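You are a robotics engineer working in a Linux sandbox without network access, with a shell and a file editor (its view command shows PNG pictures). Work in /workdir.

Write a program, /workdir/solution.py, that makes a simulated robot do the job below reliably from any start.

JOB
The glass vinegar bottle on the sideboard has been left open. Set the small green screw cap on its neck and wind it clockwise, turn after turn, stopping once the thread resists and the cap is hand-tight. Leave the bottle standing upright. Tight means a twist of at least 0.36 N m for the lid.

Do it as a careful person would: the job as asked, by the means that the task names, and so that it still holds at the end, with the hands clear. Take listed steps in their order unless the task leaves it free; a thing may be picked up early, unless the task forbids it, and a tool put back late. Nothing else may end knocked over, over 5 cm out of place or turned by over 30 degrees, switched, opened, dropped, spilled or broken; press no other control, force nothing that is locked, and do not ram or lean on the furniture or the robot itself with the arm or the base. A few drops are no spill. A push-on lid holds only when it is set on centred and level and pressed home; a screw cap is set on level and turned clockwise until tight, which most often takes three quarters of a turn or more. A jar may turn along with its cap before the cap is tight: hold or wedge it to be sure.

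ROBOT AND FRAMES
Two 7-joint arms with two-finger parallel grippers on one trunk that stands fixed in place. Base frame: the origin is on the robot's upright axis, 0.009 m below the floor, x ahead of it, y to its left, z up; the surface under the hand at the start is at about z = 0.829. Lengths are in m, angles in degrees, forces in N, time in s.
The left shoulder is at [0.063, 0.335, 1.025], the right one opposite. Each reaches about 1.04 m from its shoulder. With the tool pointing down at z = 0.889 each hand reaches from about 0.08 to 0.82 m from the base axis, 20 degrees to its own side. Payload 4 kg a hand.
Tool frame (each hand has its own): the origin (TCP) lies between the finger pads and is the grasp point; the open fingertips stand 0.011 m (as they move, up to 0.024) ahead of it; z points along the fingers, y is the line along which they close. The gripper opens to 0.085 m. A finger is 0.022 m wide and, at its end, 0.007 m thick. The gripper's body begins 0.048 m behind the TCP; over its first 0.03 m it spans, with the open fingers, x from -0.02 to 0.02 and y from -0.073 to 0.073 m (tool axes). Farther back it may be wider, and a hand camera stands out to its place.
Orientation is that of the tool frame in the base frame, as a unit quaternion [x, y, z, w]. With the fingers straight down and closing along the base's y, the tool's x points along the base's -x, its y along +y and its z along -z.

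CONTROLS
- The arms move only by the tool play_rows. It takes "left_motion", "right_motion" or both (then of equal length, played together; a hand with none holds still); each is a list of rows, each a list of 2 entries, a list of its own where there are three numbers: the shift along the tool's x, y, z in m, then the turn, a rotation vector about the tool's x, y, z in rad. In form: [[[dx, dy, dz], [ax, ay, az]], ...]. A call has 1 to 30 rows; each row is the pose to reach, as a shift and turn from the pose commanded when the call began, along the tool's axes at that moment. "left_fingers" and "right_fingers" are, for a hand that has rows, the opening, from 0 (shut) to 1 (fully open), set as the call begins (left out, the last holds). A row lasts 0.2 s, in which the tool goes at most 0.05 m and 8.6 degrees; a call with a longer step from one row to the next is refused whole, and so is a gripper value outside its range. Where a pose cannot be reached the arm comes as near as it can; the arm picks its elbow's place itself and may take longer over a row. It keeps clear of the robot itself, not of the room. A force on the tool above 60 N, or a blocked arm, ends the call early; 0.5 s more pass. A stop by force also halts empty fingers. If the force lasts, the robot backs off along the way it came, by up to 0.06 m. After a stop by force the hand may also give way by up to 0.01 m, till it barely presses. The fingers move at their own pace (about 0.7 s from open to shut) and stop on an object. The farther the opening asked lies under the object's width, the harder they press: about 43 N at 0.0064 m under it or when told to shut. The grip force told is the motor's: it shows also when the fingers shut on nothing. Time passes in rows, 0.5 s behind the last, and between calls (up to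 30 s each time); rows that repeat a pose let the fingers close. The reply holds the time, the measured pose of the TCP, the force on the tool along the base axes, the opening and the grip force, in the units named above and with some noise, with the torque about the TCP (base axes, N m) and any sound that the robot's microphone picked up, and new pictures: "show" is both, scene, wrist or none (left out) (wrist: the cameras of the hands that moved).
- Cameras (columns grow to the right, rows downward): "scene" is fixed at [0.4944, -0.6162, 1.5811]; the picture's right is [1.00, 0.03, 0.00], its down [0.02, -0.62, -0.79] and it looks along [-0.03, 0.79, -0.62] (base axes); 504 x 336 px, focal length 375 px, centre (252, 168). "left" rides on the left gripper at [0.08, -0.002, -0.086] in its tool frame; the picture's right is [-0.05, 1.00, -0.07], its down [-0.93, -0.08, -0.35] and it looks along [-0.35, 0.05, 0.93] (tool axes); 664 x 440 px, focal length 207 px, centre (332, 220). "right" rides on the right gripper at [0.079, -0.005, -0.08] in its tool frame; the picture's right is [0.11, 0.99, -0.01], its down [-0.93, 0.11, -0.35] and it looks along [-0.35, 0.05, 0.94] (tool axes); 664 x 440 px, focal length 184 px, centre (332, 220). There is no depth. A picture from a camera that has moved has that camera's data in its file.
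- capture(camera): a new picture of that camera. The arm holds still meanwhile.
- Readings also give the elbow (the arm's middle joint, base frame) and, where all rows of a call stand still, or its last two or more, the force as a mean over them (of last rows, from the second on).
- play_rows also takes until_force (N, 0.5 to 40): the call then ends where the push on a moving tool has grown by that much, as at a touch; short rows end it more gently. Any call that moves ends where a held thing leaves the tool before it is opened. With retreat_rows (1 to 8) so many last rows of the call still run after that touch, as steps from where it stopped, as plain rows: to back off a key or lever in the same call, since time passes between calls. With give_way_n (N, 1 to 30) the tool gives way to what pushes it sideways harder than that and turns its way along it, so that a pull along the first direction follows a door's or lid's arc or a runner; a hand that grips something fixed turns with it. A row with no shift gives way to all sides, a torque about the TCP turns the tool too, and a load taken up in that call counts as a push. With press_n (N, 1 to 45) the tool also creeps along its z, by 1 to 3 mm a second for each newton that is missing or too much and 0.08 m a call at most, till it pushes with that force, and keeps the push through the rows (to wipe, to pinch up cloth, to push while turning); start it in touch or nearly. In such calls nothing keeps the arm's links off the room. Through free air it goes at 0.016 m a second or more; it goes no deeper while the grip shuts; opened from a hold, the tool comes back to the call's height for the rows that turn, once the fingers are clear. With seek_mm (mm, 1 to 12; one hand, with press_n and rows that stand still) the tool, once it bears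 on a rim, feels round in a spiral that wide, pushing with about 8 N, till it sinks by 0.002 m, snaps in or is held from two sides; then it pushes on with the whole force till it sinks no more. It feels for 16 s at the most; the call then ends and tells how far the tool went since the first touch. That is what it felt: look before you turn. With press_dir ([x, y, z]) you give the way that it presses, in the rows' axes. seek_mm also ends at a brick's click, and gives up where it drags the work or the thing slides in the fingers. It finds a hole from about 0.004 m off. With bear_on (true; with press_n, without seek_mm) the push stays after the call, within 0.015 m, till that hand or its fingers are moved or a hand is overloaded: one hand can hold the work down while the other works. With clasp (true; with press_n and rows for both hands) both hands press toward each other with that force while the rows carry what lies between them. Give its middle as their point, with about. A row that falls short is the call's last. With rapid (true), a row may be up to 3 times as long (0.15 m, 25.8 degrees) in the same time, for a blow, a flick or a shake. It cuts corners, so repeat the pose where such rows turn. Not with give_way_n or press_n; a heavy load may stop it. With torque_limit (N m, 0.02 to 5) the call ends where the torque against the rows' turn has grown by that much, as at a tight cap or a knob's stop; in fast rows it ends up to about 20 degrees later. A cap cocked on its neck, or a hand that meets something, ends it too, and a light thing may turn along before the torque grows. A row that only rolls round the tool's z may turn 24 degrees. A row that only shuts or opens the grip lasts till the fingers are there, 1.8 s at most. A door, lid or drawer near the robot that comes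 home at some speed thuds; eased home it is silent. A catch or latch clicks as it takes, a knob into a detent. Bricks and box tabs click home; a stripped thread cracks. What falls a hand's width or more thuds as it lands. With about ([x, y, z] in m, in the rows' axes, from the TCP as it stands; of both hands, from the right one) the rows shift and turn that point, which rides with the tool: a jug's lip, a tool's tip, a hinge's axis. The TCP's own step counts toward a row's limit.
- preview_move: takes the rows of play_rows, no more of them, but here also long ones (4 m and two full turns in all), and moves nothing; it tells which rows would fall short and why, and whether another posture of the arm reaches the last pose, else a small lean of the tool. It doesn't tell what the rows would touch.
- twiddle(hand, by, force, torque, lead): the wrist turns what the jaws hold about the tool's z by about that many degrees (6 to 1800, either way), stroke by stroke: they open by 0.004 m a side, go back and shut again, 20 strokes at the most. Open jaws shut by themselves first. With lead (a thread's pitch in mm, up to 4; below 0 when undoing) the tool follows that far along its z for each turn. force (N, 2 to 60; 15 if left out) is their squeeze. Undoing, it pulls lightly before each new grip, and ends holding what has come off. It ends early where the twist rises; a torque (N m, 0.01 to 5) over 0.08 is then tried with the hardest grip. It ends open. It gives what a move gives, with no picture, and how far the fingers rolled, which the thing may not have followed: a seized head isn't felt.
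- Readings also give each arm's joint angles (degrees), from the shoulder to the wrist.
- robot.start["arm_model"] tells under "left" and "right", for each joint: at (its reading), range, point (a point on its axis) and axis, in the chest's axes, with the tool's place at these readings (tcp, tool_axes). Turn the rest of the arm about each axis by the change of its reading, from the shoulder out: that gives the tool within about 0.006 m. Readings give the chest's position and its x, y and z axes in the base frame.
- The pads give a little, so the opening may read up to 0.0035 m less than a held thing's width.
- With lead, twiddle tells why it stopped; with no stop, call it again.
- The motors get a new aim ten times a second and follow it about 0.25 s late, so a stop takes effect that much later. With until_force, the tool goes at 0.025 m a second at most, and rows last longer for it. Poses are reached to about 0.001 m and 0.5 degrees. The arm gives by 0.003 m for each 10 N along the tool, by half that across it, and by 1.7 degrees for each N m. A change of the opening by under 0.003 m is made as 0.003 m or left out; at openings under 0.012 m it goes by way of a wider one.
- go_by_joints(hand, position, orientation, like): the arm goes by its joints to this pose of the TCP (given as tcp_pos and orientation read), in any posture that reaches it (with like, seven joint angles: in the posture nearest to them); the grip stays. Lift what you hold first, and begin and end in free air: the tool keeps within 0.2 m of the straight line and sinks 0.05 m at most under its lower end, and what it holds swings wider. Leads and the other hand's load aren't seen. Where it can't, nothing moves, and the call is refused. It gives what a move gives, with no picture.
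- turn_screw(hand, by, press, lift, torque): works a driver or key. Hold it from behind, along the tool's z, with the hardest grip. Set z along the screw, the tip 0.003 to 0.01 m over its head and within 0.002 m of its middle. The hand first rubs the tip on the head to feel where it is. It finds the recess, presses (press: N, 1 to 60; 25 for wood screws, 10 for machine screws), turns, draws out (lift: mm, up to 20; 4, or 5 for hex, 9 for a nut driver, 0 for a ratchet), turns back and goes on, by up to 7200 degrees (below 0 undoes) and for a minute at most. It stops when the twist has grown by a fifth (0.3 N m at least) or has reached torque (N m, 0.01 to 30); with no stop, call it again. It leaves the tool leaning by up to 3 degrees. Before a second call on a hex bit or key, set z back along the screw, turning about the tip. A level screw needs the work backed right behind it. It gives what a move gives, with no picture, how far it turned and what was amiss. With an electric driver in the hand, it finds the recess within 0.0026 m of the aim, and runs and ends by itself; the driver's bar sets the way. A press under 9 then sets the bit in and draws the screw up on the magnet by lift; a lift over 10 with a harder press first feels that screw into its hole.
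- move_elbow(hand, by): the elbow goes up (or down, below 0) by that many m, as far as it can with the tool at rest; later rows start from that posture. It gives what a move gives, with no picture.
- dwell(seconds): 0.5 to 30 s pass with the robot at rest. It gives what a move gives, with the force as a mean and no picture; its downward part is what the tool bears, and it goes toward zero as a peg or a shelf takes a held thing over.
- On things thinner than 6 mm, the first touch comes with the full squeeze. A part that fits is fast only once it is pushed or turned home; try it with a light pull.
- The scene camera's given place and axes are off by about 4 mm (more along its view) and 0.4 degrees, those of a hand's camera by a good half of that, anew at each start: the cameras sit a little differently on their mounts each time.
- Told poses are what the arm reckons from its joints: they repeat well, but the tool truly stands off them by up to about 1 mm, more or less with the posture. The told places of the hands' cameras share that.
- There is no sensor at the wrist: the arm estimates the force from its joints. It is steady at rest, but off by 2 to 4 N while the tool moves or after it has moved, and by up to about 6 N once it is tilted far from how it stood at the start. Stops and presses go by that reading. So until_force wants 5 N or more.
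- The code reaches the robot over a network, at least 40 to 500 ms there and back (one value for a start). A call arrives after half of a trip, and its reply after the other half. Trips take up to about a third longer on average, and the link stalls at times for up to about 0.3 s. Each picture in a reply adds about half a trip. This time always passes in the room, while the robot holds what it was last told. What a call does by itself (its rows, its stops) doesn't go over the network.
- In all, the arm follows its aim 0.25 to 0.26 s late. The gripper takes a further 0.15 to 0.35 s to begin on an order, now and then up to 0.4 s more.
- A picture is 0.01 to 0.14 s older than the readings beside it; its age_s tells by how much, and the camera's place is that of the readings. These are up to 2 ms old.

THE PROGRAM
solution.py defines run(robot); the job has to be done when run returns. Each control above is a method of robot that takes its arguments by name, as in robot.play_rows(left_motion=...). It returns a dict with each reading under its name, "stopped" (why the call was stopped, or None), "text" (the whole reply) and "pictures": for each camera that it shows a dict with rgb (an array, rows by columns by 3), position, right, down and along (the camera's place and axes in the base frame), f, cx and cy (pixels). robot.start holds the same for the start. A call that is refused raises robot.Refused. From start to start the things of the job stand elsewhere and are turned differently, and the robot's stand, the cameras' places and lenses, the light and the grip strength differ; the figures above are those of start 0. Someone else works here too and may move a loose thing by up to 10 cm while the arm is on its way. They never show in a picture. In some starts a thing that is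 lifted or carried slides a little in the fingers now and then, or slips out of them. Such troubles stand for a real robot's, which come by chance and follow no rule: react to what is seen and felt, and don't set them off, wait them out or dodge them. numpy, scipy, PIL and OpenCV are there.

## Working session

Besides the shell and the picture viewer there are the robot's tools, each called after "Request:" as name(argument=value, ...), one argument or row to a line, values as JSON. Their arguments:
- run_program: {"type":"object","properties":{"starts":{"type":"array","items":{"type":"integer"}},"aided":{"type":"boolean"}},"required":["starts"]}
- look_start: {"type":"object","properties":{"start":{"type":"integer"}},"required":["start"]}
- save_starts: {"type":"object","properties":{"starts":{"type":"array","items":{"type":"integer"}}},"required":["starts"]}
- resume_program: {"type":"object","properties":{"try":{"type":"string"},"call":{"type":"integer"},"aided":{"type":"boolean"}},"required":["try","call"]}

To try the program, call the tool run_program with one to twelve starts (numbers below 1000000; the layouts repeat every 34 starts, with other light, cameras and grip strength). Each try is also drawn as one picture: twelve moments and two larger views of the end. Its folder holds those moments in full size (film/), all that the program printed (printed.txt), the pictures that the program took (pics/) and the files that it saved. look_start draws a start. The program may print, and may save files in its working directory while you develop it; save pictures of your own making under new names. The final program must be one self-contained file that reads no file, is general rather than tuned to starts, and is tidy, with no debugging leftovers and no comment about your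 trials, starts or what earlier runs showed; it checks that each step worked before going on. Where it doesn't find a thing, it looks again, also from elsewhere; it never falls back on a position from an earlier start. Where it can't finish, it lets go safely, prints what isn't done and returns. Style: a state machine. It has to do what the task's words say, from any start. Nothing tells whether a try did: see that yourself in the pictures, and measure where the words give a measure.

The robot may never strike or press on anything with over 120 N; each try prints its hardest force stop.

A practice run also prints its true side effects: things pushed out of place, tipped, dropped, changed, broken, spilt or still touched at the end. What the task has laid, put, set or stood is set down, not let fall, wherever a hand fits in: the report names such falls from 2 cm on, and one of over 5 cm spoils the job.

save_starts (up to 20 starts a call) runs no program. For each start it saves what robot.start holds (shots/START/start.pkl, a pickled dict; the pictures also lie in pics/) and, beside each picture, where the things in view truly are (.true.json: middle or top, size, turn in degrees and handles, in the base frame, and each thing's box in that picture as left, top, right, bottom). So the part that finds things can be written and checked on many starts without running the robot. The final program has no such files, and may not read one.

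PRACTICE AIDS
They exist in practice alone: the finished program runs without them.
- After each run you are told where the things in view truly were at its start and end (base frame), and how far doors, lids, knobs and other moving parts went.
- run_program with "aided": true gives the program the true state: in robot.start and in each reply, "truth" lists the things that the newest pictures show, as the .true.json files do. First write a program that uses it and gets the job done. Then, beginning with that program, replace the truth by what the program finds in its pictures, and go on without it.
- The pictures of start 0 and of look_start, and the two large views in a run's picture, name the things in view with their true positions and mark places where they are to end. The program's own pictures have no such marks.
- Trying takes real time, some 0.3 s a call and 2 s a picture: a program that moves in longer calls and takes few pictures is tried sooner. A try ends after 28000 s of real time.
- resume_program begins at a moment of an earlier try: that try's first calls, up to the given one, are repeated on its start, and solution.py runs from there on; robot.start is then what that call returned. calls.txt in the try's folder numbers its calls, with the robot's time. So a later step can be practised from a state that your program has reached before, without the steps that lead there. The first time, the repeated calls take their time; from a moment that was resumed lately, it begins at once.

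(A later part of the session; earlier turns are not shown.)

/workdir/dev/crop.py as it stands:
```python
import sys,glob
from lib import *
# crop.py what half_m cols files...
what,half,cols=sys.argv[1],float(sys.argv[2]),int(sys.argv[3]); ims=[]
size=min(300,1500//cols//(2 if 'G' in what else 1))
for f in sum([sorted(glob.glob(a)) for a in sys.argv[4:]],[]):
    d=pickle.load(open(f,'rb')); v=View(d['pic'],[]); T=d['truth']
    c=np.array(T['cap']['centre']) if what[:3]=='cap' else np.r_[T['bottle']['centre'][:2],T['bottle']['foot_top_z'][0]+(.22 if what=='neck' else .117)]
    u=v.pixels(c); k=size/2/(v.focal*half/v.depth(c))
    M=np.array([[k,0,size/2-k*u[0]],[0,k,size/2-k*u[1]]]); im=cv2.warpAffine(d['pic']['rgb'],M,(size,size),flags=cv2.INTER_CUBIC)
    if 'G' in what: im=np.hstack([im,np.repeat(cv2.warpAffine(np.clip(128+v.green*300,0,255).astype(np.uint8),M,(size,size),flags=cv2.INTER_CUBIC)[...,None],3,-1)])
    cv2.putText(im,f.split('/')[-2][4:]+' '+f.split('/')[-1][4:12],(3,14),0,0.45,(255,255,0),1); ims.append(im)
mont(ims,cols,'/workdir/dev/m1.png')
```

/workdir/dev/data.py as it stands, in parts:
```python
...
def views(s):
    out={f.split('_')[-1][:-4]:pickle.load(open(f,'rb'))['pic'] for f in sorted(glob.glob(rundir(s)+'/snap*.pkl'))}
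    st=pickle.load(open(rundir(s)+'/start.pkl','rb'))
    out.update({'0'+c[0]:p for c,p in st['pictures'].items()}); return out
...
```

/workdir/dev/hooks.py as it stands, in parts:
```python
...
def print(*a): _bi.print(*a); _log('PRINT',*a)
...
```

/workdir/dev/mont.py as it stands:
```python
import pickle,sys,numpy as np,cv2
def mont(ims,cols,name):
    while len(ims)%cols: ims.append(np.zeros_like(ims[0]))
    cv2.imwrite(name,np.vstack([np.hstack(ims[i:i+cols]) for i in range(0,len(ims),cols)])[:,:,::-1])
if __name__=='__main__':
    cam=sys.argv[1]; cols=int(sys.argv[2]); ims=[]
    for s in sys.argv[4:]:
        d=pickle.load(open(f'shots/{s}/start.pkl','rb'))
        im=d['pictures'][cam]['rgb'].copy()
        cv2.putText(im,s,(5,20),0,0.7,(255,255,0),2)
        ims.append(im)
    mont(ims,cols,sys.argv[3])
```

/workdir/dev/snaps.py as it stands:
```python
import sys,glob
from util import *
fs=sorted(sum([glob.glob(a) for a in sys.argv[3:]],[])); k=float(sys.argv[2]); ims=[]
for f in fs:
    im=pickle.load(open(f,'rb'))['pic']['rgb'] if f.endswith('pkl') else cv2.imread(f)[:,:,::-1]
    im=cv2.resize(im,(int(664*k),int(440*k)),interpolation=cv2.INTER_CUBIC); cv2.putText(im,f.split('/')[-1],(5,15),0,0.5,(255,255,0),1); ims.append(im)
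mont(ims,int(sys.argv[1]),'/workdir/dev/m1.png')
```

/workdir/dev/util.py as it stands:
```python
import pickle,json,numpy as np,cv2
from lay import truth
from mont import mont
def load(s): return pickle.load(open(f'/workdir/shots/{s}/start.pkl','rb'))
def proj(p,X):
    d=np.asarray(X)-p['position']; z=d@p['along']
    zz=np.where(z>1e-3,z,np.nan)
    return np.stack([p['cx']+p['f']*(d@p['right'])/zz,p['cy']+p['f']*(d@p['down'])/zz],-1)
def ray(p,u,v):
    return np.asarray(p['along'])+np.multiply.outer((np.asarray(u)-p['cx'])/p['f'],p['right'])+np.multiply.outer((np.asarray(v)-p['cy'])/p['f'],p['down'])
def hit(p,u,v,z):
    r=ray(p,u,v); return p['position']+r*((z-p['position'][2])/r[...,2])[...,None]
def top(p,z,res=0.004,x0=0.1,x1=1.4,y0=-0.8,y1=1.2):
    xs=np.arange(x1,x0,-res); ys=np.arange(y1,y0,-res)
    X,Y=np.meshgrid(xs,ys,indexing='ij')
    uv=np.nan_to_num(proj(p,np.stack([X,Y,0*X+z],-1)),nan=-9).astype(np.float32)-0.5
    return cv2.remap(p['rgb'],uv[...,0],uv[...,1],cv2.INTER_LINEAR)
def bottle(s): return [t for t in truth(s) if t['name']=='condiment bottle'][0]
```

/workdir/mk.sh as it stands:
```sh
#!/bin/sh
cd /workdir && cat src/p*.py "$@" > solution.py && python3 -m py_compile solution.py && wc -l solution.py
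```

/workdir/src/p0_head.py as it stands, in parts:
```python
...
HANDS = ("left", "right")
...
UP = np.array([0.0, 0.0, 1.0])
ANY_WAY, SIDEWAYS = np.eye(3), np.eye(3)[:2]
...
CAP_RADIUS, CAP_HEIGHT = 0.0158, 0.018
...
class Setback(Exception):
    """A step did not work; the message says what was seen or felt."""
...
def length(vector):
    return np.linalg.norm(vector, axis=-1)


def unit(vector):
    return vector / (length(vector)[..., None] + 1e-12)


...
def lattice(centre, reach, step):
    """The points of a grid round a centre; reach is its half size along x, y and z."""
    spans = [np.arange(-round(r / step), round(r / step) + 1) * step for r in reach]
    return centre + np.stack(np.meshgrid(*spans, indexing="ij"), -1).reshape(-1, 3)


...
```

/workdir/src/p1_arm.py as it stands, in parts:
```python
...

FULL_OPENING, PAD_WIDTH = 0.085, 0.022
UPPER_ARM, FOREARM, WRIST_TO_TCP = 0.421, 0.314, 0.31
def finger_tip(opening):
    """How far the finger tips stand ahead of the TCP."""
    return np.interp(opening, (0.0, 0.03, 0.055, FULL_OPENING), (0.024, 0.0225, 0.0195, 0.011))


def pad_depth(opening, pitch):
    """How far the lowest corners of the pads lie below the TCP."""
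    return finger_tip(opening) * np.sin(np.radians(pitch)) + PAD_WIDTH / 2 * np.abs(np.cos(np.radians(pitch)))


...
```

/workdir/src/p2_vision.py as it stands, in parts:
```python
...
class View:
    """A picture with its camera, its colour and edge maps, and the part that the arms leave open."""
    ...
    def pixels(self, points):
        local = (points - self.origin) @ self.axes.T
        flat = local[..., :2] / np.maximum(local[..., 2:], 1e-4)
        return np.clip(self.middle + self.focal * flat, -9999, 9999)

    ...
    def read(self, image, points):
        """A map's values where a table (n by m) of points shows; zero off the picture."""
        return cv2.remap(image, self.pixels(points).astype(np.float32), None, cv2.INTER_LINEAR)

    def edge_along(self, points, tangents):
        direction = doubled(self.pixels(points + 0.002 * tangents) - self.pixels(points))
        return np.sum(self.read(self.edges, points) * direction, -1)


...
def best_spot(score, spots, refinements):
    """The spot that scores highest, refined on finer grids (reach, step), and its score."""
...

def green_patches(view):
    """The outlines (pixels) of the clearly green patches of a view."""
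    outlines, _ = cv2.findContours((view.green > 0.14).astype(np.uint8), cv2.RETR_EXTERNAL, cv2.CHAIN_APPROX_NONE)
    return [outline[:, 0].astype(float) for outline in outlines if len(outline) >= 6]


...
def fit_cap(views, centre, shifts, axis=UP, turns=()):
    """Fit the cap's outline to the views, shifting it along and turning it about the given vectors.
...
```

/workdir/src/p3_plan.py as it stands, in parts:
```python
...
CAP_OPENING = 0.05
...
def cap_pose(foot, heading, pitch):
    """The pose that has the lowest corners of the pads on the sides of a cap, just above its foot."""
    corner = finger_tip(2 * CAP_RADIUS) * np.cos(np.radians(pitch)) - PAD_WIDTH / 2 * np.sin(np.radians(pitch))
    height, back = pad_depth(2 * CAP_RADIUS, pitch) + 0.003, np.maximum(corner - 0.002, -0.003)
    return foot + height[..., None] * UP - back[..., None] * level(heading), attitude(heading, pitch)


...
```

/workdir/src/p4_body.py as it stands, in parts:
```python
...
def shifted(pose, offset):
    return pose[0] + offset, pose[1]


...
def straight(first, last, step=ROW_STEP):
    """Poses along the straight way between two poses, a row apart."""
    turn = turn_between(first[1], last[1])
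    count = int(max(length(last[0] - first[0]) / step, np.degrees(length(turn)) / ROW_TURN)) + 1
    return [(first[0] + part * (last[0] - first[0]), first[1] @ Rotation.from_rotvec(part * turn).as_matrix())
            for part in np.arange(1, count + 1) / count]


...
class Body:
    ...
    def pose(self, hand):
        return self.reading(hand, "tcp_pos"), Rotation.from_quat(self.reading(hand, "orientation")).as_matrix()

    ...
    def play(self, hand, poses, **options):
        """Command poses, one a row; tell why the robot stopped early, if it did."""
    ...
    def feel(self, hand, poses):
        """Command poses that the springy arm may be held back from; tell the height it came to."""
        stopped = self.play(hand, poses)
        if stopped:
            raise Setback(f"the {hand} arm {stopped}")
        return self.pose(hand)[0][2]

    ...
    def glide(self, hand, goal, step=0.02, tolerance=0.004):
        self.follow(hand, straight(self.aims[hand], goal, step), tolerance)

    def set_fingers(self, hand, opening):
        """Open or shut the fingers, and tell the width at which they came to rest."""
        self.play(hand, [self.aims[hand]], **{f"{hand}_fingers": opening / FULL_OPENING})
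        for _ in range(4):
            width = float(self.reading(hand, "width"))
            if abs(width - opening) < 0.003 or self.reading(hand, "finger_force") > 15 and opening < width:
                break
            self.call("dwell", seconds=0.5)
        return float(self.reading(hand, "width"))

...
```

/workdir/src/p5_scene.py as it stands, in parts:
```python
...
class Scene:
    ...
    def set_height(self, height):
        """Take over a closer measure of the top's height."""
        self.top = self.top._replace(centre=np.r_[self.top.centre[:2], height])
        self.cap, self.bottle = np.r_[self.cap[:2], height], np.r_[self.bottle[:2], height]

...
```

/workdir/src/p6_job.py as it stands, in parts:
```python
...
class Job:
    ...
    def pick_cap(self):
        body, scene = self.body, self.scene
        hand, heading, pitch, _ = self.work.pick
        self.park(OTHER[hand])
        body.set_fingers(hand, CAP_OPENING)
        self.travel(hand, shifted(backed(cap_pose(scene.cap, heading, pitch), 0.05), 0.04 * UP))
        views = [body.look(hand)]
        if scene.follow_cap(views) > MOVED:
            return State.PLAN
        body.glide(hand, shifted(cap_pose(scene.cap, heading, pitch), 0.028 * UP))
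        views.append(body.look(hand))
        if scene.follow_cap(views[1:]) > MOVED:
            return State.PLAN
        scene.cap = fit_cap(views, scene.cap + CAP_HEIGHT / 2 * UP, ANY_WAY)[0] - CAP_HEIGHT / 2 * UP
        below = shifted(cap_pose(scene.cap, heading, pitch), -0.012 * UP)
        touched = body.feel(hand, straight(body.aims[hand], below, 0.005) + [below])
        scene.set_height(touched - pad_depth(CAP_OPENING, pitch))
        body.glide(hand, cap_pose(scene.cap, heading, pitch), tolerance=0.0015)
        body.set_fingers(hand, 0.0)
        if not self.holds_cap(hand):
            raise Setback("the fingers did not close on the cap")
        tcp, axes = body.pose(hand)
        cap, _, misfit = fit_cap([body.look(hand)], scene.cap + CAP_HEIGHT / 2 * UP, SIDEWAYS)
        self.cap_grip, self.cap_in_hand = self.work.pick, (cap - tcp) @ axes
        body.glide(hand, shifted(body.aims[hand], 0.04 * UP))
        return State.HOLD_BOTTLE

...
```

```bash
cd /workdir && grep -vE "locate|find_|cpu|snap" runs/016_start4/log.txt | cut -c1-175 | head -48
```

```text
STATE survey #0
  #1 t6 L 0  [0.4499, 0.1433, 1.25] hd -8.2 p 45.0 w 85.2 F [1.6, 1.7, 0.6] elb 1 sp 83 [39, -11, -2, 95, 26, 59, -39]
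  #3 t9 L 0  [0.4497, 0.3406, 1.2503] hd 7.9 p 45.1 w 85.2 F [1.1, 1.7, 2.5] elb 3 sp 24 [6, -19, 0, 100, 12, 55, -16]
  #5 t19 R 0  [0.4497, -0.1427, 1.2504] hd 8.1 p 45.2 w 85.2 F [-0.8, 0.5, 0.7] elb 2 sp 84 [39, -11, -2, 95, 26, 59, -39]
  #7 t22 R 0  [0.4498, -0.3398, 1.2502] hd -8.1 p 44.8 w 85.2 F [-0.7, 1.5, 0.0] elb 2 sp 23 [6, -19, 0, 100, 12, 55, -17]
  > fit_cap n4 [0.508, 0.4928, 0.8307] misfit 1.47 err [-0.0, -3.2, 4.7]
  #9 t32 L 0  [0.3888, 0.5035, 1.142] hd -5.2 p 45.4 w 85.2 F [2.6, 1.9, 0.1] elb 6 sp 73 [-59, -11, 1, 115, -46, 63, 82]
  #11 t34 L 0  [0.3785, 0.5537, 1.1419] hd 10.0 p 45.0 w 85.2 F [2.0, 1.9, 1.3] elb 4 sp 63 [-62, -13, 0, 116, -44, 54, 71]
  > fit_cap n6 [0.5087, 0.4929, 0.8313] misfit 1.22 err [0.7, -3.1, 5.3]
STATE plan #12
  > plan_better_place room 25 L-10/20/115 [0.497, 0.576, 0.822] -> L-15/20/115 [0.427, 0.576, 0.822]
  > plan State.MOVE_BOTTLE room 14 pick L40/55/0 hold R60/20/95 stroke 55..10
STATE move_bottle #12
  #13 t39 L 1 {'left_fingers': 1.0} [0.3786, 0.5537, 1.142] hd 9.9 p 45.0 w 85.2 F [2.0, 1.7, 1.1] elb 4 sp 63 [-62, -13, 0, 116, -44, 54, 71]
  #14 t48 L 0  [0.4222, 0.5891, 1.0193] hd -10.2 p 19.8 w 85.2 F [2.3, 1.6, 2.3] elb 3 sp 45 [-76, 25, 1, 128, 96, -71, -28]
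  #16 t50 L 4  [0.4179, 0.592, 0.9645] hd -9.8 p 19.9 w 85.2 F [2.1, 3.8, 4.2] elb 2 sp 33 [-76, 34, 1, 130, 93, -71, -16]
  #18 t53 L 10  [0.4927, 0.579, 0.9372] hd -9.8 p 19.9 w 85.2 F [0.2, 3.8, 3.6] elb 18 sp 43 [-67, 40, -3, 128, 79, -65, -12]
  #19 t55 L 1 {'left_fingers': 0.0} [0.4926, 0.5793, 0.9379] hd -9.5 p 20.1 w 65.6 F [2.0, 5.8, 3.5] elb 18 sp 41 [-66, 39, -3, 129, 78, -65, -12]
   TRUTH moved bottle [0.497, 0.578, 0.934] -> [0.497, 0.578, 0.943] tilt 1
  #20 t56 L 4  [0.4922, 0.5798, 0.9471] hd -9.7 p 20.4 w 65.6 F [0.0, 2.2, -6.9] elb 17 sp 43 [-67, 37, -3, 128, 80, -64, -14]
   TRUTH moved bottle [0.497, 0.578, 0.943] -> [0.432, 0.574, 0.943] tilt 0
  #21 t58 L 8  [0.4271, 0.5754, 0.9471] hd -14.8 p 20.2 w 65.6 F [3.1, 1.6, -6.0] elb 5 sp 43 [-75, 37, 0, 129, 95, -70, -15]
   TRUTH moved bottle [0.432, 0.574, 0.943] -> [0.432, 0.574, 0.934] tilt 0
  #22 t60 L 6  [0.4272, 0.5755, 0.9378] hd -14.8 p 20.2 w 65.6 F [2.5, 2.2, -4.5] elb 6 sp 42 [-75, 39, 0, 129, 94, -70, -13]
  #23 t62 L 1 {'left_fingers': 1.0} [0.4271, 0.576, 0.9377] hd -14.8 p 20.2 w 85.2 F [2.6, 3.7, 2.5] elb 6 sp 43 [-75, 39, 0, 129, 94, -70, -13]
  #24 t64 L 8  [0.3544, 0.5945, 0.9657] hd -14.8 p 20.2 w 85.2 F [2.7, 3.4, 2.0] elb 9 sp 52 [-84, 35, 5, 127, 108, -77, -18]
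STATE plan #24
  > plan State.PICK_CAP room 29 pick L70/75/0 hold R55/20/75 stroke 55..10
STATE pick_cap #24
  #25 t66 L 1 {'left_fingers': 0.59} [0.3545, 0.5944, 0.9656] hd -14.8 p 20.2 w 50.0 F [2.7, 3.4, 2.1] elb 10 sp 53 [-84, 35, 5, 127, 108, -77, -18]
  #26 t67 L 0  [0.2961, 0.6103, 1.0491] hd -14.9 p 20.3 w 50.0 F [2.6, 2.5, 2.4] elb 2 sp 44 [-96, 24, 2, 120, 119, -87, -34]
  #27 t79 L 0  [0.5048, 0.4837, 1.1324] hd 70.0 p 74.9 w 50.0 F [0.4, 1.8, -1.0] elb 6 sp 51 [-11, 15, 0, 75, 13, 82, -60]
  #28 t82 L 0  [0.5058, 0.4834, 0.9376] hd 69.8 p 75.0 w 50.0 F [0.6, 3.3, -2.3] elb 3 sp 117 [-10, 23, 2, 101, 16, 49, -69]
  > fit_cap n1 [0.5103, 0.4959, 0.8313] misfit 0.34 err [2.3, -0.1, 5.3]
  #30 t84 L 5  [0.5104, 0.4992, 0.8783] hd 70.3 p 75.0 w 50.0 F [1.1, 2.0, 0.1] elb 2 sp 135 [-10, 29, 3, 104, 17, 40, -70]
  > fit_cap n1 [0.5106, 0.497, 0.8313] misfit 0.23 err [2.6, 1.0, 5.3]
  > fit_cap n2 [0.5098, 0.4946, 0.8245] misfit 0.25 err [1.8, -1.4, -1.5]
  #32 t88 L 11  [0.5122, 0.4974, 0.8392] hd 70.4 p 74.9 w 50.8 F [2.0, 4.1, 13.6] elb 8 sp 147 [-9, 33, 5, 106, 18, 34, -72]
  #33 t88 L 2  [0.5099, 0.4977, 0.8451] hd 70.4 p 75.0 w 45.2 F [3.5, 4.7, -0.8] elb 7 sp 145 [-9, 32, 5, 106, 18, 34, -72]
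   TEXT stopped in row 2 (left hand): the held thing left the tool; the commanded pose is now the measured one ['stopped in row 2 (left hand): the held thing left the tool; th
PRINT PICK_CAP: the left arm stopped in row 2 (left hand): the held thing left the tool; the commanded pose is now the measured one
STATE recover #33
  #34 t89 L 1 {'left_fingers': 0.59} [0.5099, 0.4978, 0.8451] hd 70.4 p 75.0 w 50.0 F [3.7, 4.6, -0.9] elb 7 sp 145 [-9, 32, 5, 106, 18, 34, -72]
  #35 t91 L 4  [0.51, 0.4975, 0.8847] hd 70.4 p 75.0 w 50.0 F [1.4, 2.0, -1.0] elb 4 sp 133 [-10, 28, 4, 104, 17, 41, -69]
  #36 t93 L 0  [0.4899, 0.4406, 1.0057] hd 70.3 p 74.9 w 50.0 F [1.2, 2.9, -0.4] elb 2 sp 94 [-3, 16, 3, 98, 15, 61, -71]
  #37 t95 L 0  [0.4252, 0.4094, 1.1373] hd 44.9 p 45.0 w 50.0 F [2.1, 3.9, 0.3] elb 3 sp 73 [18, -11, -1, 116, 46, 61, -82]
  #39 t97 L 0  [0.3672, 0.4726, 1.1367] hd 59.8 p 45.1 w 50.0 F [2.0, 1.6, -1.4] elb 5 sp 52 [13, -14, 0, 118, 47, 68, -88]
  > fit_cap n3 [0.5104, 0.4956, 0.8259] misfit 0.80 err [2.4, -0.4, -0.1]
```

```bash
cd /workdir && python3 - <<'E'
p='src/p6_job.py'; s=open(p).read()
i=s.index('        below = shifted(cap_pose'); j=s.index('        body.glide(hand, cap_pose(scene.cap, heading, pitch), tolerance=0.0015)')
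s=s[:i]+'''        scene.set_height(body.touch_down(hand, cap_pose(scene.cap, heading, pitch)) - pad_depth(CAP_OPENING, pitch))
'''+s[j:]
open(p,'w').write(s)
p='src/p4_body.py'; s=open(p).read()
s=s.replace('''    def set_fingers''','''    def touch_down(self, hand, pose):
        """Go to a pose and on downward until the hand is held up; ease off and tell the height of the touch."""
        for depth in np.arange(0.003, 0.025, 0.003):
            goal = shifted(pose, -depth * UP)
            height = self.feel(hand, straight(self.aims[hand], goal, 0.005) + [goal])
            if height > goal[0][2] + 0.002:
                self.play(hand, [shifted(pose, (height + 0.002 - pose[0][2]) * UP)] * 3)
                return height
        raise Setback(f"the {hand} hand feels nothing under it")

    def set_fingers''')
open(p,'w').write(s)
p='src/p3_plan.py'; s=open(p).read()
s=s.replace("pad_depth(2 * CAP_RADIUS, pitch) + 0.003","pad_depth(2 * CAP_RADIUS, pitch) + 0.0018")
open(p,'w').write(s)
E
./mk.sh dev/hooks.py
```

```text
1214 solution.py
```

Request:
run_program(
  starts=[4,2,3,5,6,7],
  aided=true,
)

```text
start 4: the program ran to its end; ended at 306 s after 185 calls; force stops 0; side effects: none; picture: runs/017_start4/film.png
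truly, at the start (base frame, m): condiment bottle middle [0.497, 0.58, 0.934], turned 166.0 degrees; box lid middle [0.504, 0.2, 0.924], turned -64.0 degrees; shoe box middle [0.504, 0.2, 0.878], turned -64.0 degrees; rolled socks middle [0.544, -0.284, 0.9], turned -6.0 degrees; lid middle [0.508, 0.496, 0.826], turned 91.0 degrees
truly, at the end (base frame, m): condiment bottle middle [0.432, 0.573, 0.934], turned 160.0 degrees; lid middle [0.432, 0.573, 1.045], turned 173.0 degrees; box lid middle [0.504, 0.2, 0.924], turned -64.0 degrees; rolled socks middle [0.544, -0.284, 0.9], turned -6.0 degrees; rolled socks middle [0.546, -0.394, 0.887], turned 121.0 degrees; shoe box middle [0.504, 0.2, 0.878], turned -64.0 degrees
truly, parts that move: top sideboard drawer slides from 0 (shut) to 308 (open) mm: 0 at the start, 0 to 0 on the way, 0 at the end
tight after 285 [0.63 0.59 0.35]
RETURN_BOTTLE: the bottle is not where it was
RECOVER: the bottle is not where it was

start 2: the program ran to its end; ended at 65 s after 29 calls; force stops 0; side effects: pantry vinegar bottle/cap is still touched; picture: runs/017_start2/film.png
truly, at the start (base frame, m): condiment bottle middle [0.863, -0.021, 0.93], turned 95.0 degrees; box lid middle [0.579, -0.313, 0.921], turned -160.0 degrees; shoe box middle [0.579, -0.313, 0.874], turned -160.0 degrees
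truly, at the end (base frame, m): condiment bottle middle [0.863, -0.021, 0.93], turned 95.0 degrees; lid middle [0.77, -0.109, 0.903], turned 42.0 degrees; box lid middle [0.579, -0.313, 0.921], turned -160.0 degrees; shoe box middle [0.579, -0.313, 0.874], turned -160.0 degrees; top sideboard drawer middle [0.799, -0.005, 0.64], slid to 0.0 (shut 0.0, open 0.308); cereal bowl middle [0.939, 0.223, 0.848], turned 25.0 degrees
truly, parts that move: top sideboard drawer slides from 0 (shut) to 308 (open) mm: 0 at the start, 0 to 0 on the way, 0 at the end
HOLD_BOTTLE: go_by_joints was refused: it found no way there; nothing moved
RECOVER: go_by_joints was refused: it found no way there; nothing moved

start 3: the program ran to its end; ended at 302 s after 220 calls; force stops 0; side effects: none; picture: runs/017_start3/film.png
truly, at the start (base frame, m): condiment bottle middle [0.911, 0.169, 0.93], turned -71.0 degrees; box lid middle [0.556, -0.242, 0.921], turned -138.0 degrees; shoe box middle [0.556, -0.242, 0.874], turned -138.0 degrees
truly, at the end (base frame, m): condiment bottle middle [0.91, 0.167, 0.93], turned -75.0 degrees; box lid middle [0.556, -0.242, 0.921], turned -138.0 degrees; shoe box middle [0.556, -0.242, 0.874], turned -138.0 degrees
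truly, parts that move: top sideboard drawer slides from 0 (shut) to 308 (open) mm: 0 at the start, 0 to 0 on the way, 0 at the end
HOLD_BOTTLE: there is no free way for the right arm
tight after 366 [0.65 0.59 0.66]

start 5: the program ran to its end; ended at 228 s after 156 calls; force stops 0; side effects: none; picture: runs/017_start5/film.png
truly, at the start (base frame, m): condiment bottle middle [0.821, 0.147, 0.931], turned -50.0 degrees; box lid middle [0.48, -0.27, 0.922], turned -128.0 degrees; shoe box middle [0.48, -0.27, 0.875], turned -128.0 degrees
truly, at the end (base frame, m): condiment bottle middle [0.823, 0.144, 0.931], turned -51.0 degrees; box lid middle [0.48, -0.27, 0.922], turned -128.0 degrees; shoe box middle [0.48, -0.27, 0.875], turned -128.0 degrees
truly, parts that move: top sideboard drawer slides from 0 (shut) to 308 (open) mm: 0 at the start, 0 to 0 on the way, 0 at the end
tight after 280 [0.69 0.52 0.74]

start 6: the program ran to its end; ended at 522 s after 483 calls; force stops 0; side effects: pantry vinegar bottle is still touched; picture: runs/017_start6/film.png
truly, at the start (base frame, m): condiment bottle middle [0.57, 0.177, 0.929], turned 109.0 degrees; lid middle [0.501, 0.324, 1.023], turned 134.0 degrees; cereal bowl middle [0.369, 0.245, 0.847], turned 139.0 degrees; water bottle middle [0.501, 0.324, 0.919], turned 134.0 degrees; lid middle [0.503, -0.166, 0.822], turned 96.0 degrees; small spray bottle middle [0.402, 0.448, 0.925], turned -128.0 degrees
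truly, at the end (base frame, m): condiment bottle middle [0.571, 0.177, 0.929], turned 109.0 degrees; lid middle [0.619, 0.06, 0.822], turned 80.0 degrees; water bottle middle [0.501, 0.324, 0.919], turned 134.0 degrees; lid middle [0.501, 0.324, 1.023], turned 134.0 degrees; cereal bowl middle [0.369, 0.245, 0.847], turned 139.0 degrees; small spray bottle middle [0.402, 0.448, 0.925], turned -128.0 degrees; small spray bottle trigger middle [0.421, 0.473, 0.993], turned to -0.0 degrees (shut 0.0, open 20.0)
truly, parts that move: small spray bottle trigger turns from 0 (shut) to 20 (open) degrees: -0 at the start, -0 to -0 on the way, -0 at the end; top sideboard drawer slides from 0 (shut) to 308 (open) mm: 0 at the start, 0 to 0 on the way, 0 at the end
WIND: the fingers did not close on the cap

start 7: the program ran to its end; ended at 258 s after 178 calls; force stops 0; side effects: none; picture: runs/017_start7/film.png
truly, at the start (base frame, m): condiment bottle middle [0.674, 0.16, 0.938], turned -18.0 degrees; small spray bottle middle [0.512, 0.409, 0.934], turned -122.0 degrees; lid middle [0.481, -0.198, 0.83], turned 84.0 degrees; lid middle [0.572, 0.275, 1.031], turned 39.0 degrees
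truly, at the end (base frame, m): condiment bottle middle [0.675, 0.159, 0.938], turned -16.0 degrees; lid middle [0.572, 0.275, 1.031], turned 39.0 degrees; small spray bottle trigger middle [0.528, 0.435, 1.002], turned to -0.0 degrees (shut 0.0, open 20.0); box lid middle [0.493, -0.485, 0.928], turned -78.0 degrees; lid middle [0.675, 0.159, 1.049], turned -125.0 degrees; small spray bottle middle [0.512, 0.409, 0.934], turned -122.0 degrees; water bottle middle [0.572, 0.275, 0.928], turned 39.0 degrees; shoe box middle [0.493, -0.485, 0.882], turned -78.0 degrees; cereal bowl middle [0.385, 0.209, 0.855], turned 72.0 degrees
truly, parts that move: small spray bottle trigger turns from 0 (shut) to 20 (open) degrees: -0 at the start, -0 to -0 on the way, -0 at the end; top sideboard drawer slides from 0 (shut) to 308 (open) mm: 0 at the start, 0 to 0 on the way, 0 at the end
tight after 313 [0.64 0.65 0.82]
```

```bash
cd /workdir && echo S6; sed -n '/STATE pick/,$p' runs/017_start6/log.txt | grep -vE "find_|cpu|twist" | sed 's/elb.*//' | cut -c1-130 | awk 'NR>6 && NR<46'; grep twist runs/017_start6/log.txt | sed 's/.*\[//; s/,.*//' | tr '\n' ' '; grep "fingers': 0.0" runs/017_start6/log.txt | sed 's/.* w //; s/ F.*//' | tr '\n' ' '; echo; echo S2;  sed -n '/STATE plan/,$p' runs/017_start2/log.txt | grep -vE "find_|cpu|twist|fit_|snap" | cut -c1-170 | sed -n '2p;9,16p'; echo S3;  grep -B3 -A0 -E "PRINT HOLD" runs/017_start3/log.txt | cut -c1-170; grep "> plan" runs/017_start3/log.txt; echo S4; grep -B4 "PRINT RET" runs/017_start4/log.txt | cut -c1-150
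```

```text
S6
  #18 t54 L 5  [0.504, -0.1647, 0.8815] hd -49.9 p 54.8 w 50.3 F [-1.5, 0.6, -0.5] 
  #19 snap07_left_pick_cap.pkl [0.503, -0.166, 0.822] tilt 0 yaw 96.0
  > fit_cap n1 [0.5051, -0.166, 0.8356] misfit 0.23 err [2.1, 0.0, 13.6]
  > fit_cap n2 [0.5049, -0.1656, 0.8313] misfit 0.12 err [1.9, 0.4, 9.3]
  #20 t57 L 9  [0.504, -0.1648, 0.8463] hd -49.9 p 54.8 w 50.3 F [-1.8, 0.1, -0.8] 
  #21 t58 L 2  [0.5041, -0.1646, 0.8431] hd -49.9 p 54.8 w 50.3 F [-1.5, -0.5, -1.2] 
  #22 t59 L 2  [0.504, -0.1647, 0.8402] hd -49.9 p 54.8 w 50.3 F [-1.1, -1.4, -0.2] 
  #23 t60 L 2  [0.5042, -0.1648, 0.8373] hd -49.9 p 54.8 w 50.3 F [-0.8, 0.2, -1.4] 
  #24 t61 L 2  [0.5045, -0.1652, 0.837] hd -49.9 p 54.6 w 50.3 F [-1.5, 0.9, 1.4] 
  #25 t63 L 3  [0.5042, -0.1651, 0.8399] hd -49.9 p 54.8 w 50.3 F [0.8, 0.4, -1.3] 
  #26 t64 L 2  [0.5044, -0.1651, 0.8408] hd -49.9 p 54.8 w 50.3 F [-1.9, 0.8, -2.5] 
  #27 t65 L 1 {'left_fingers': 0.0} [0.5043, -0.1651, 0.8408] hd -50.3 p 54.8 w 31.2 F [-1.2, -0.1, -0.1] 
  #28 snap08_left_pick_cap.pkl [0.502, -0.167, 0.822] tilt 0 yaw 96.0
  > fit_cap n1 [0.5025, -0.1657, 0.8232] misfit 0.23 err [0.5, 1.3, 1.2]
  #29 t67 L 4  [0.5039, -0.1649, 0.8811] hd -50.3 p 54.8 w 31.2 F [-0.8, -0.1, -1.7] 
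STATE hold_bottle #29
  #30 t68 R 1 {'right_fingers': 1.0} [0.45, -0.3403, 1.2501] hd -7.9 p 45.1 w 85.0 F [0.2, -1.5, 0.6] 
  #31 t72 L 0  [0.519, 0.1683, 1.144] hd 9.9 p 55.1 w 31.2 F [-0.1, -1.1, -2.5] 
  #32 t80 R 0  [0.5134, 0.1216, 0.9975] hd 44.8 p 10.2 w 85.0 F [1.7, -4.1, 0.4] 
  #33 snap09_right_hold_bottle.pkl [0.518, 0.166, 1.125] tilt 0 yaw 157.0
  #34 snap10_left_hold_bottle.pkl [0.518, 0.166, 1.125] tilt 0 yaw 157.0
  > locate bottle_score n2 [0.5672, 0.1723, 0.8142] score 0.27 err [-2.8, -4.7, 1.2]
  #35 t82 R 5  [0.512, 0.1158, 0.9233] hd 45.2 p 9.8 w 85.0 F [0.8, -3.3, -0.4] 
  #36 snap11_right_hold_bottle.pkl [0.518, 0.166, 1.125] tilt 0 yaw 157.0
  > locate bottle_score n3 [0.6058, 0.2085, 0.8142] score 0.26 err [35.8, 31.5, 1.2]
STATE plan #36
  > plan State.HOLD_BOTTLE room 35 pick L-15/55/0 hold R45/10/95 stroke 10..-35
STATE hold_bottle #36
  #37 t84 R 1 {'right_fingers': 1.0} [0.5119, 0.1158, 0.9237] hd 45.3 p 9.8 w 85.0 F [0.9, -3.2, -0.3] 
  #38 t85 L 0  [0.5546, 0.1998, 1.1438] hd 9.9 p 55.1 w 31.2 F [-0.7, 2.1, -0.8] 
  #39 t87 R 0  [0.5502, 0.1524, 0.9985] hd 45.3 p 9.8 w 85.0 F [0.0, -2.3, -0.2] 
  #40 snap12_right_hold_bottle.pkl [0.554, 0.198, 1.125] tilt 0 yaw 157.0
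  #41 snap13_left_hold_bottle.pkl [0.554, 0.198, 1.125] tilt 0 yaw 157.0
  > locate bottle_score n2 [0.5695, 0.1737, 0.8142] score 0.30 err [-0.5, -3.3, 1.2]
STATE plan #41
  > plan State.HOLD_BOTTLE room 35 pick L-15/55/0 hold R45/10/95 stroke 10..-35
STATE hold_bottle #41
  #42 t89 R 1 {'right_fingers': 1.0} [0.55, 0.1523, 0.998] hd 45.2 p 9.8 w 85.0 F [0.0, -2.2, -0.2] 
  #43 t90 L 0  [0.5181, 0.1641, 1.1439] hd 9.9 p 55.1 w 31.2 F [0.0, 0.0, -0.2] 
-26.52 31.2 65.1 25.7 
S2
  > plan State.PICK_CAP room 29 pick L-55/37/0 hold R15/10/95 stroke 0..-45
  #21 t58 L 3  [0.7665, -0.1054, 0.8371] hd -55.1 p 37.0 w 50.5 F [2.2, 0.1, 0.6] elb 12 sp 117 [22, 62, -2, 68, 96, -25, -74]
  #22 t59 L 2  [0.7666, -0.1053, 0.8384] hd -55.2 p 37.0 w 50.5 F [3.3, -1.0, -0.4] elb 11 sp 116 [22, 62, -2, 68, 96, -25, -74]
  #23 t60 L 1 {'left_fingers': 0.0} [0.7666, -0.1052, 0.8384] hd -55.2 p 37.0 w 31.3 F [3.6, -0.7, -0.7] elb 11 sp 116 [22, 62, -2, 68, 96, -25, -74]
  #25 t62 L 4  [0.767, -0.1052, 0.8785] hd -55.2 p 37.0 w 31.3 F [0.6, -3.2, 1.4] elb 1 sp 115 [23, 58, 2, 68, 101, -27, -82]
STATE hold_bottle #25
  #26 t63 R 1 {'right_fingers': 1.0} [0.4502, -0.3404, 1.2499] hd -7.7 p 44.8 w 85.3 F [2.5, -0.5, 1.9] elb 5 sp 23 [6, -19, 0, 101, 12, 55, -17]
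PRINT HOLD_BOTTLE: go_by_joints was refused: it found no way there; nothing moved
STATE recover #27
S3
  #29 t65 L 0  [0.8483, 0.1515, 1.1417] hd 14.8 p 37.1 w 31.3 F [0.3, -0.4, -0.9] elb 3 sp 54 [24, 43, 2, 48, 38, 50, -53]
   TEXT None ['head pan, tilt: [-8.6, 24.6]']
  cpu 0.4
PRINT HOLD_BOTTLE: there is no free way for the right arm
  > plan State.PICK_CAP room 31 pick L-25/37/0 hold R25/20/75 stroke 15..-30
  > plan State.HOLD_BOTTLE room 30 pick L-10/37/0 hold R30/20/75 stroke 15..-30
S4
  #177 t292 L 0  [0.3618, 0.5923, 1.014] hd -14.8 p 19.7 w 85.2 F [2.0, 2.8, 3.1] elb 2 sp 60 [-86, 27, 1, 125, 109, -78, -27]
  #178 snap16_left_return_bottle.pkl [0.432, 0.573, 1.045] tilt 0 yaw 173.0
  > locate bottle_score n1 [0.4326, 0.5706, 0.8171] score 0.16 err [0.6, -2.4, 0.1]
  cpu 0.6
PRINT RETURN_BOTTLE: the bottle is not where it was
```

```bash
cd /workdir && sed -n '/STATE pick/,$p' runs/017_start6/log.txt | grep -c "STATE plan"; tail -42 runs/017_start6/log.txt | grep -vE "find_|cpu|twist" | sed 's/elb.*//' | cut -c1-130; python3 - <<'E'
import pickle
s=pickle.load(open('runs/017_start6/start.pkl','rb')); print(s['arm_model']['left']['range'])
E
cd dev; python3 snaps.py 3 0.75 '../runs/017_start6/snap09_*' '../runs/017_start6/snap1[01]_*'
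```

```text
72
  #459 t492 R 0  [0.5508, 0.1524, 0.9984] hd 44.9 p 10.0 w 85.0 F [0.1, -3.5, 0.3] 
  #460 snap187_right_hold_bottle.pkl [0.544, 0.195, 1.137] tilt 2 yaw 163.0
  #461 snap188_left_hold_bottle.pkl [0.544, 0.195, 1.137] tilt 2 yaw 163.0
  > locate bottle_score n2 [0.5689, 0.174, 0.8142] score 0.36 err [-1.1, -3.0, 1.2]
STATE plan #461
  > plan State.HOLD_BOTTLE room 35 pick L-15/55/0 hold R45/10/95 stroke 10..-35
STATE hold_bottle #461
  #462 t493 R 1 {'right_fingers': 1.0} [0.5503, 0.1526, 0.9981] hd 44.9 p 10.0 w 85.0 F [-0.2, -3.3, 0.2] 
  #463 t495 L 0  [0.5176, 0.1644, 1.1434] hd 10.0 p 54.9 w 30.4 F [0.8, 2.3, 0.3] 
  #464 t496 R 0  [0.513, 0.1182, 0.9984] hd 45.1 p 10.0 w 85.0 F [1.4, -2.4, -1.0] 
  #465 snap189_right_hold_bottle.pkl [0.507, 0.161, 1.137] tilt 2 yaw 163.0
  #466 snap190_left_hold_bottle.pkl [0.507, 0.161, 1.137] tilt 2 yaw 163.0
  > locate bottle_score n2 [0.569, 0.1747, 0.8142] score 0.25 err [-1.0, -2.3, 1.2]
  #467 t499 R 5  [0.5132, 0.1194, 0.923] hd 45.0 p 10.1 w 85.0 F [1.4, -3.8, -0.1] 
  #468 snap191_right_hold_bottle.pkl [0.507, 0.161, 1.137] tilt 2 yaw 163.0
  > locate bottle_score n3 [0.5717, 0.1765, 0.8142] score 0.25 err [1.7, -0.5, 1.2]
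  #469 t502 R 10  [0.5719, 0.1771, 0.9086] hd 45.1 p 10.0 w 85.0 F [0.6, -4.2, 0.3] 
  #470 t504 R 1 {'right_fingers': 0.0} [0.5714, 0.1774, 0.909] hd 45.1 p 10.0 w 65.1 F [-0.8, -2.8, 0.9] 
STATE seat_cap #470
  #471 t506 L 5  [0.5256, 0.1689, 1.0816] hd 10.0 p 54.9 w 30.4 F [-1.1, 2.7, -0.3] 
  #472 snap192_left_seat_cap.pkl [0.515, 0.165, 1.075] tilt 2 yaw 163.0
  > fit_cap n1 [0.5115, 0.1632, 1.064] misfit 0.43 err [-3.5, -1.8, -11.0]
  > locate collar_score n1 [0.5734, 0.1775, 0.8142] score 0.56 err [2.4, 0.5, 1.2]
  #473 t509 L 8  [0.5878, 0.1838, 1.0817] hd 10.0 p 54.9 w 30.4 F [-1.4, 1.4, 1.0] 
  #474 t511 L 9  [0.5879, 0.1841, 1.0661] hd 10.0 p 54.9 w 30.4 F [-1.1, 1.0, -1.1] 
  #475 t513 L 5  [0.5882, 0.1841, 1.0615] hd 10.2 p 54.7 w 30.4 F [-0.2, 1.7, 6.3] 
  #476 t514 L 1  [0.588, 0.1843, 1.0615] hd 10.0 p 54.9 w 30.4 F [0.5, 0.9, -0.6] 
  #477 t515 L 1 {'left_fingers': 0.59} [0.588, 0.1843, 1.0615] hd 10.2 p 55.3 w 50.3 F [-0.5, 0.8, -0.2] 
   TEXT None ['heard: thud']
  #478 snap193_left_seat_cap.pkl [0.62, 0.059, 0.823] tilt 178 yaw 67.0
  > fit_cap n1 [0.5726, 0.1773, 1.0439] misfit 0.12 err [-47.4, 118.3, 220.9]
STATE wind #478
  #479 t516 L 2  [0.5706, 0.1801, 1.0614] hd 10.2 p 55.3 w 50.3 F [-0.6, 1.7, -0.6] 
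  #483 t522 L 1 {'left_fingers': 0.0} [0.5707, 0.1798, 1.0617] hd 10.0 p 55.1 w 25.7 F [1.1, -0.3, -0.5] 
PRINT WIND: the fingers did not close on the cap
END {'bottle': ([0.571, 0.177, 0.929], 0, 109.0), 'cap': ([0.619, 0.06, 0.822], 180, 80.0)}
[[-175.0, 175.0], [-126.0, 126.0], [-175.0, 175.0], [2.0, 145.0], [-175.0, 175.0], [-117.0, 117.0], [-175.0, 175.0]]
```

View /workdir/dev/m1.png

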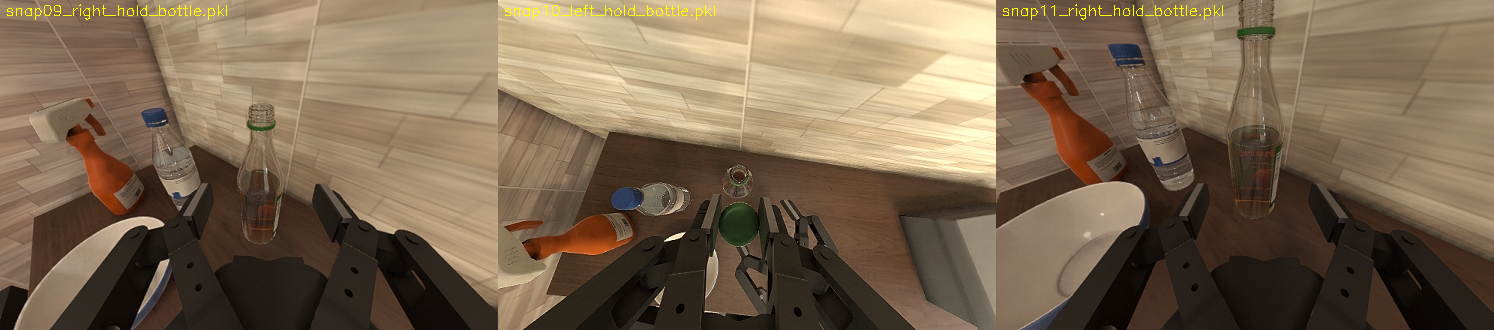

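```bash
cd /workdir/dev && cat > slide.py <<'E'
from lib import *
import sys
for r in sum([sorted(glob.glob(a)) for a in sys.argv[1:]],[]):
    last=None; out=[]
    for f in sorted(glob.glob(r+'/snap*.pkl'),key=lambda f:int(f.split('snap')[1].split('_')[0])):
        d=pickle.load(open(f,'rb')); s=d['state']; h=f.split('/')[-1].split('_')[1]
        if h not in HANDS or not 0.02<s[h+'_width']<0.036: continue
        R=Rotation.from_quat(s[h+'_orientation']).as_matrix(); o=(np.array(d['truth']['cap']['centre'])-s[h+'_tcp_pos'])@R*1000
        if last is None or length(o-last)>1.5: out.append('t%.0f %s tilt%d'%(s['time_s'],o.round(0),d['truth']['cap']['tilt'])); last=o
    print(r[8:],' | '.join(out))
E
python3 slide.py '../runs/017*'
```

```text
017_start2 t60 [-9. -0. 14.] tilt0
017_start3 t59 [-6.  0. 19.] tilt0
017_start4 t92 [-6. -0. 16.] tilt0 | t116 [-7. -0. 14.] tilt0
017_start5 t51 [-8. -1. 16.] tilt0 | t64 [-8.  0. 17.] tilt0
017_start6 t65 [-11.   3.  15.] tilt0 | t80 [-12.   1.  15.] tilt0 | t110 [-11.   2.  16.] tilt0 | t115 [-12.   1.  15.] tilt0 | t168 [-11.   2.  16.] tilt1 | t230 [-11.   1.  15.] tilt1 | t307 [-13.   1.  11.] tilt0 | t330 [-14.   2.   8.] tilt0 | t411 [-12.   2.   8.] tilt0 | t434 [-13.   2.   3.] tilt1 | t492 [-13.   2.  -2.] tilt2
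017_start7 t48 [-8. -1. 16.] tilt0
```

```bash
cd /workdir/dev && cat > t_fit.py <<'E'
from lib import *
import sys
for r in sum([sorted(glob.glob(a)) for a in sys.argv[1:]],[]):
    out=[]; vs=[]
    for f in sorted(glob.glob(r+'/snap*_cap.pkl'),key=lambda f:int(f.split('snap')[1].split('_')[0])):
        d=pickle.load(open(f,'rb')); v=View(d['pic'],[]); c=np.array(d['truth']['cap']['centre']); vs.append(v)
        b=fit_cap([v],c+[.003,-.003,0],ANY_WAY); out.append('%5.1f/%.2f'%((b[0]-c)[2]*1000,b[2]*1000))
        if len(vs)==2: out.append('[two %s]'%((fit_cap(vs,c,ANY_WAY)[0]-c)*1000).round(1))
    print(r[8:],'f%.0f'%v.focal,*out)
E
python3 t_fit.py '../runs/015_start[01]' '../runs/017*'; grep -h "fit_cap n[3-9]" ../runs/017*/log.txt | sed 's/.*misfit//' | tr '\n' ' '; python3 crop.py cap 0.03 5 '../runs/017_start6/snap0[678]_*' '../runs/017_start7/snap0[78]_*'
```

```text
015_start0 f207  -4.1/0.16  -3.3/0.12 [two [-3.3  0.4 -2.7]]  -3.9/0.21  -6.1/0.29  -8.9/0.24
015_start1 f211  -1.6/0.24  -3.5/0.15 [two [ 0.7 -0.5 -1.9]]  -2.7/0.23  -5.1/0.29  -4.2/0.28
017_start2 f202  -3.2/0.22  -2.6/0.20 [two [ 1.3 -3.8 -1.4]]  -1.6/0.28
017_start3 f197   4.1/0.14   2.4/0.19 [two [-2.1 -0.9  6.8]]   3.0/0.29   1.5/0.38  -1.1/0.23
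017_start4 f183  -7.7/0.25  -1.4/0.20 [two [ 2.  -1.5 -1.8]]  -0.3/0.31   0.7/0.32  -7.8/0.35
017_start5 f203  -2.0/0.11  -1.9/0.12 [two [-1.7 -2.7 -0.6]]  -3.5/0.25  -7.3/0.15  -7.1/0.24
017_start6 f196   4.7/0.12   6.0/0.08 [two [1.9 0.4 9.2]]   6.1/0.16   2.3/0.23  -2.9/0.55
017_start7 f191  -4.6/0.19  -5.2/0.13 [two [-1.5 -0.1 -3.6]]  -7.3/0.25  -9.7/0.42 -11.6/0.32
 1.62 err ?  1.63 err [1.7, -1.5, -0.6]  2.56 err ?  2.25 err [-0.9, -0.1, 1.1]  1.47 err [-0.1, -3.5, 5.2]  1.23 err [0.7, -3.2, 5.5]  1.87 err ?  1.75 err [-0.1, -2.8, 0.4]  1.72 err [-0.2, 0.2, 12.8]  1.42 err [0.2, 0.2, 13.6]  1.69 err [1.9, -2.8, -1.3]  1.55 err [1.6, -2.7, -1.1] 
```

View /workdir/dev/m1.png

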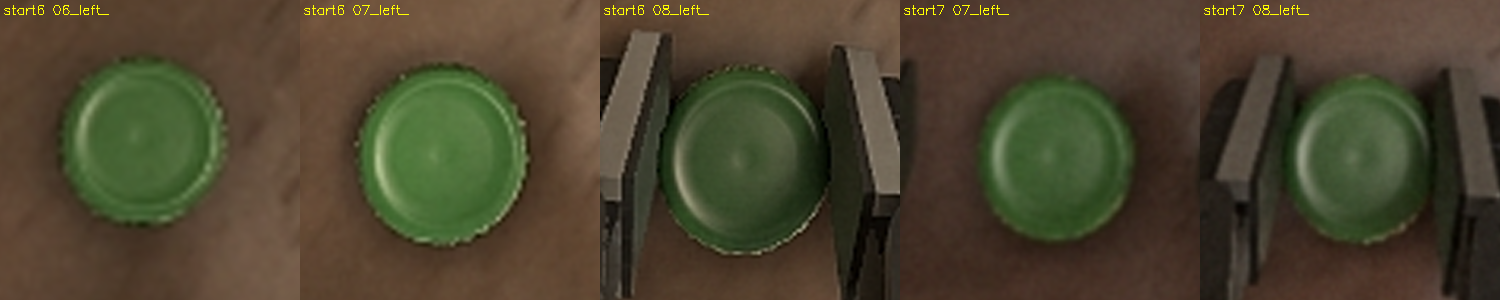

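```bash
cd /workdir && python3 - <<'E'
p='src/p2_vision.py'; s=open(p).read()
s=s.replace('''def green_patches''','''def pad_edges():
    """Points on the outline of the fully open pads as their own camera sees them, and its tangents."""
    half, tip, inner, outer = PAD_WIDTH / 2, finger_tip(FULL_OPENING), FULL_OPENING / 2, FULL_OPENING / 2 + PAD_THICKNESS
    corners = np.array([(-half, inner, tip - 0.03), (-half, inner, tip), (half, inner, tip),
                        (half, outer, tip), (half, outer, tip - 0.03)])
    points = np.linspace(corners[:-1], corners[1:], 9)[1:-1].reshape(-1, 3)
    tangents = np.tile(unit(np.diff(corners, axis=0)), (7, 1))
    return [np.concatenate([each, each * (1, -1, 1)]) for each in (points, tangents)]


def camera_error(views, poses):
    """How far (tool axes) a hand's camera is told from where it sits, judged by its open pads."""
    points, tangents = pad_edges()

    def score(errors):
        return np.mean([view.edge_along(tcp + (errors[:, None] + points) @ axes.T, tangents @ axes.T).mean(-1)
                        for view, (tcp, axes) in zip(views, poses)], 0)
    errors = lattice(np.zeros(3), (0.008, 0.008, 0.018), 0.001) @ views[0].axes @ poses[0][1]
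    error, match = best_spot(score, errors, [((0.001, 0.001, 0.001), 0.0002)])
    return error, match


def green_patches''')
open(p,'w').write(s)
p='src/p1_arm.py'; s=open(p).read()
s=s.replace("FULL_OPENING, PAD_WIDTH = 0.085, 0.022","FULL_OPENING, PAD_WIDTH, PAD_THICKNESS = 0.085, 0.022, 0.0075")
open(p,'w').write(s)
E
cd dev; cat > t_cal.py <<'E'
from lib import *
import sys
def pose(s,h): return np.array(s[h+'_tcp_pos']),Rotation.from_quat(s[h+'_orientation']).as_matrix()
def load(r,pat): return [pickle.load(open(f,'rb')) for f in sorted(glob.glob(r+'/snap'+pat),key=lambda f:int(f.split('snap')[1].split('_')[0]))]
def cal(r,h):
    st=pickle.load(open(r+'/start.pkl','rb')); D=[(st['pictures'][h],st)]+[(d['pic'],d['state']) for d in load(r,f'*_{h}_*')[:2]]
    return camera_error([View(p,[]) for p,s in D],[pose(s,h) for p,s in D]),D
if __name__=='__main__':
  ims=[]
  for r in sum([sorted(glob.glob(a)) for a in sys.argv[1:]],[]):
    for h in HANDS:
        t=time.time(); (e,m),D=cal(r,h); P=load(r,f'*_{h}_pick_cap.pkl')[:2]; o=''
        if P:
            c=np.array(P[0]['truth']['cap']['centre']); vs=[View(d['pic'],[]) for d in P]
            for v,d in zip(vs,P): v.origin-=pose(d['state'],h)[1]@e
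            o=((fit_cap(vs,c,ANY_WAY)[0]-c)*1000).round(1),((fit_cap(vs[1:],c,ANY_WAY)[0]-c)*1000).round(1)[2],'tool',((fit_cap(vs,c,ANY_WAY)[0]-c)@pose(P[0]['state'],h)[1]*1000).round(1)
            p,s=D[1]; v=View(p,[]); tcp,ax=pose(s,h); im=cv2.resize(p['rgb'],None,fx=3,fy=3,interpolation=cv2.INTER_CUBIC); U=(v.pixels(tcp+(pad_edges()[0]+e)@ax.T)+.5)*3-.5
            for u in U: cv2.circle(im,tuple(int(round(x)) for x in u),1,(255,255,0),-1)
            x,y=U.mean(0).astype(int); ims.append(im[y-110:y+130,x-360:x+360])
        print(r[8:],h[0],(e*1000).round(1),'%.2f'%m,*o)
  if ims: mont(ims[:4],2,'m1.png')
E
python3 t_cal.py '../runs/015_start[01]' '../runs/017*'
```

```text
015_start0 l [-4.   1.7 -0.8] 0.82 [ 0.5 -1.  -1.1] -1.8 tool [0.3 0.3 1.5]
015_start0 r [-1.1  1.9 -0.6] 0.84
015_start1 l [-4.2  2.  -3.2] 0.84
015_start1 r [-3.8  0.2  0.3] 0.80 [ 2.7 -0.5  1.2] -0.5 tool [2.6 0.2 1.5]
017_start2 l [-0.9  0.9  3.5] 0.78 [ 0.8 -1.5  1.3] -0.1 tool [2.  0.2 0.6]
017_start2 r [-1.4 -2.6  1. ] 0.75
017_start3 l [ 1.6  2.3 -5. ] 0.83 [ 1.7 -0.1  2.6] -1.4 tool [ 3.  -0.6 -0.3]
017_start3 r [-4.3  0.3  1.6] 0.79
017_start4 l [-0.   2.1 -1.2] 0.85 [ 0.1 -0.5 -2.9] -2.3 tool [-1.2  0.3  2.6]
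017_start4 r [ 1.3  1.  -7.2] 0.85
017_start5 l [-1.7  2.8 -0.4] 0.79 [ 1.  -0.9 -0.2] -1.3 tool [0.9 0.4 0.8]
017_start5 r [-0.   1.9 -7.3] 0.87
017_start6 l [ 4.8  1.6 -7.9] 0.79 [ 3.5  0.9 -0.3] -2.7 tool [ 1.1 -3.3  1.1]
017_start6 r [-4.9  1.1  4.7] 0.84
017_start7 l [-4.   1.5  1.9] 0.79 [ 1.  -0.7  0.3] -1.6 tool [ 1.2 -0.3  0.5]
017_start7 r [-1.3  1.6 -1.8] 0.79
```

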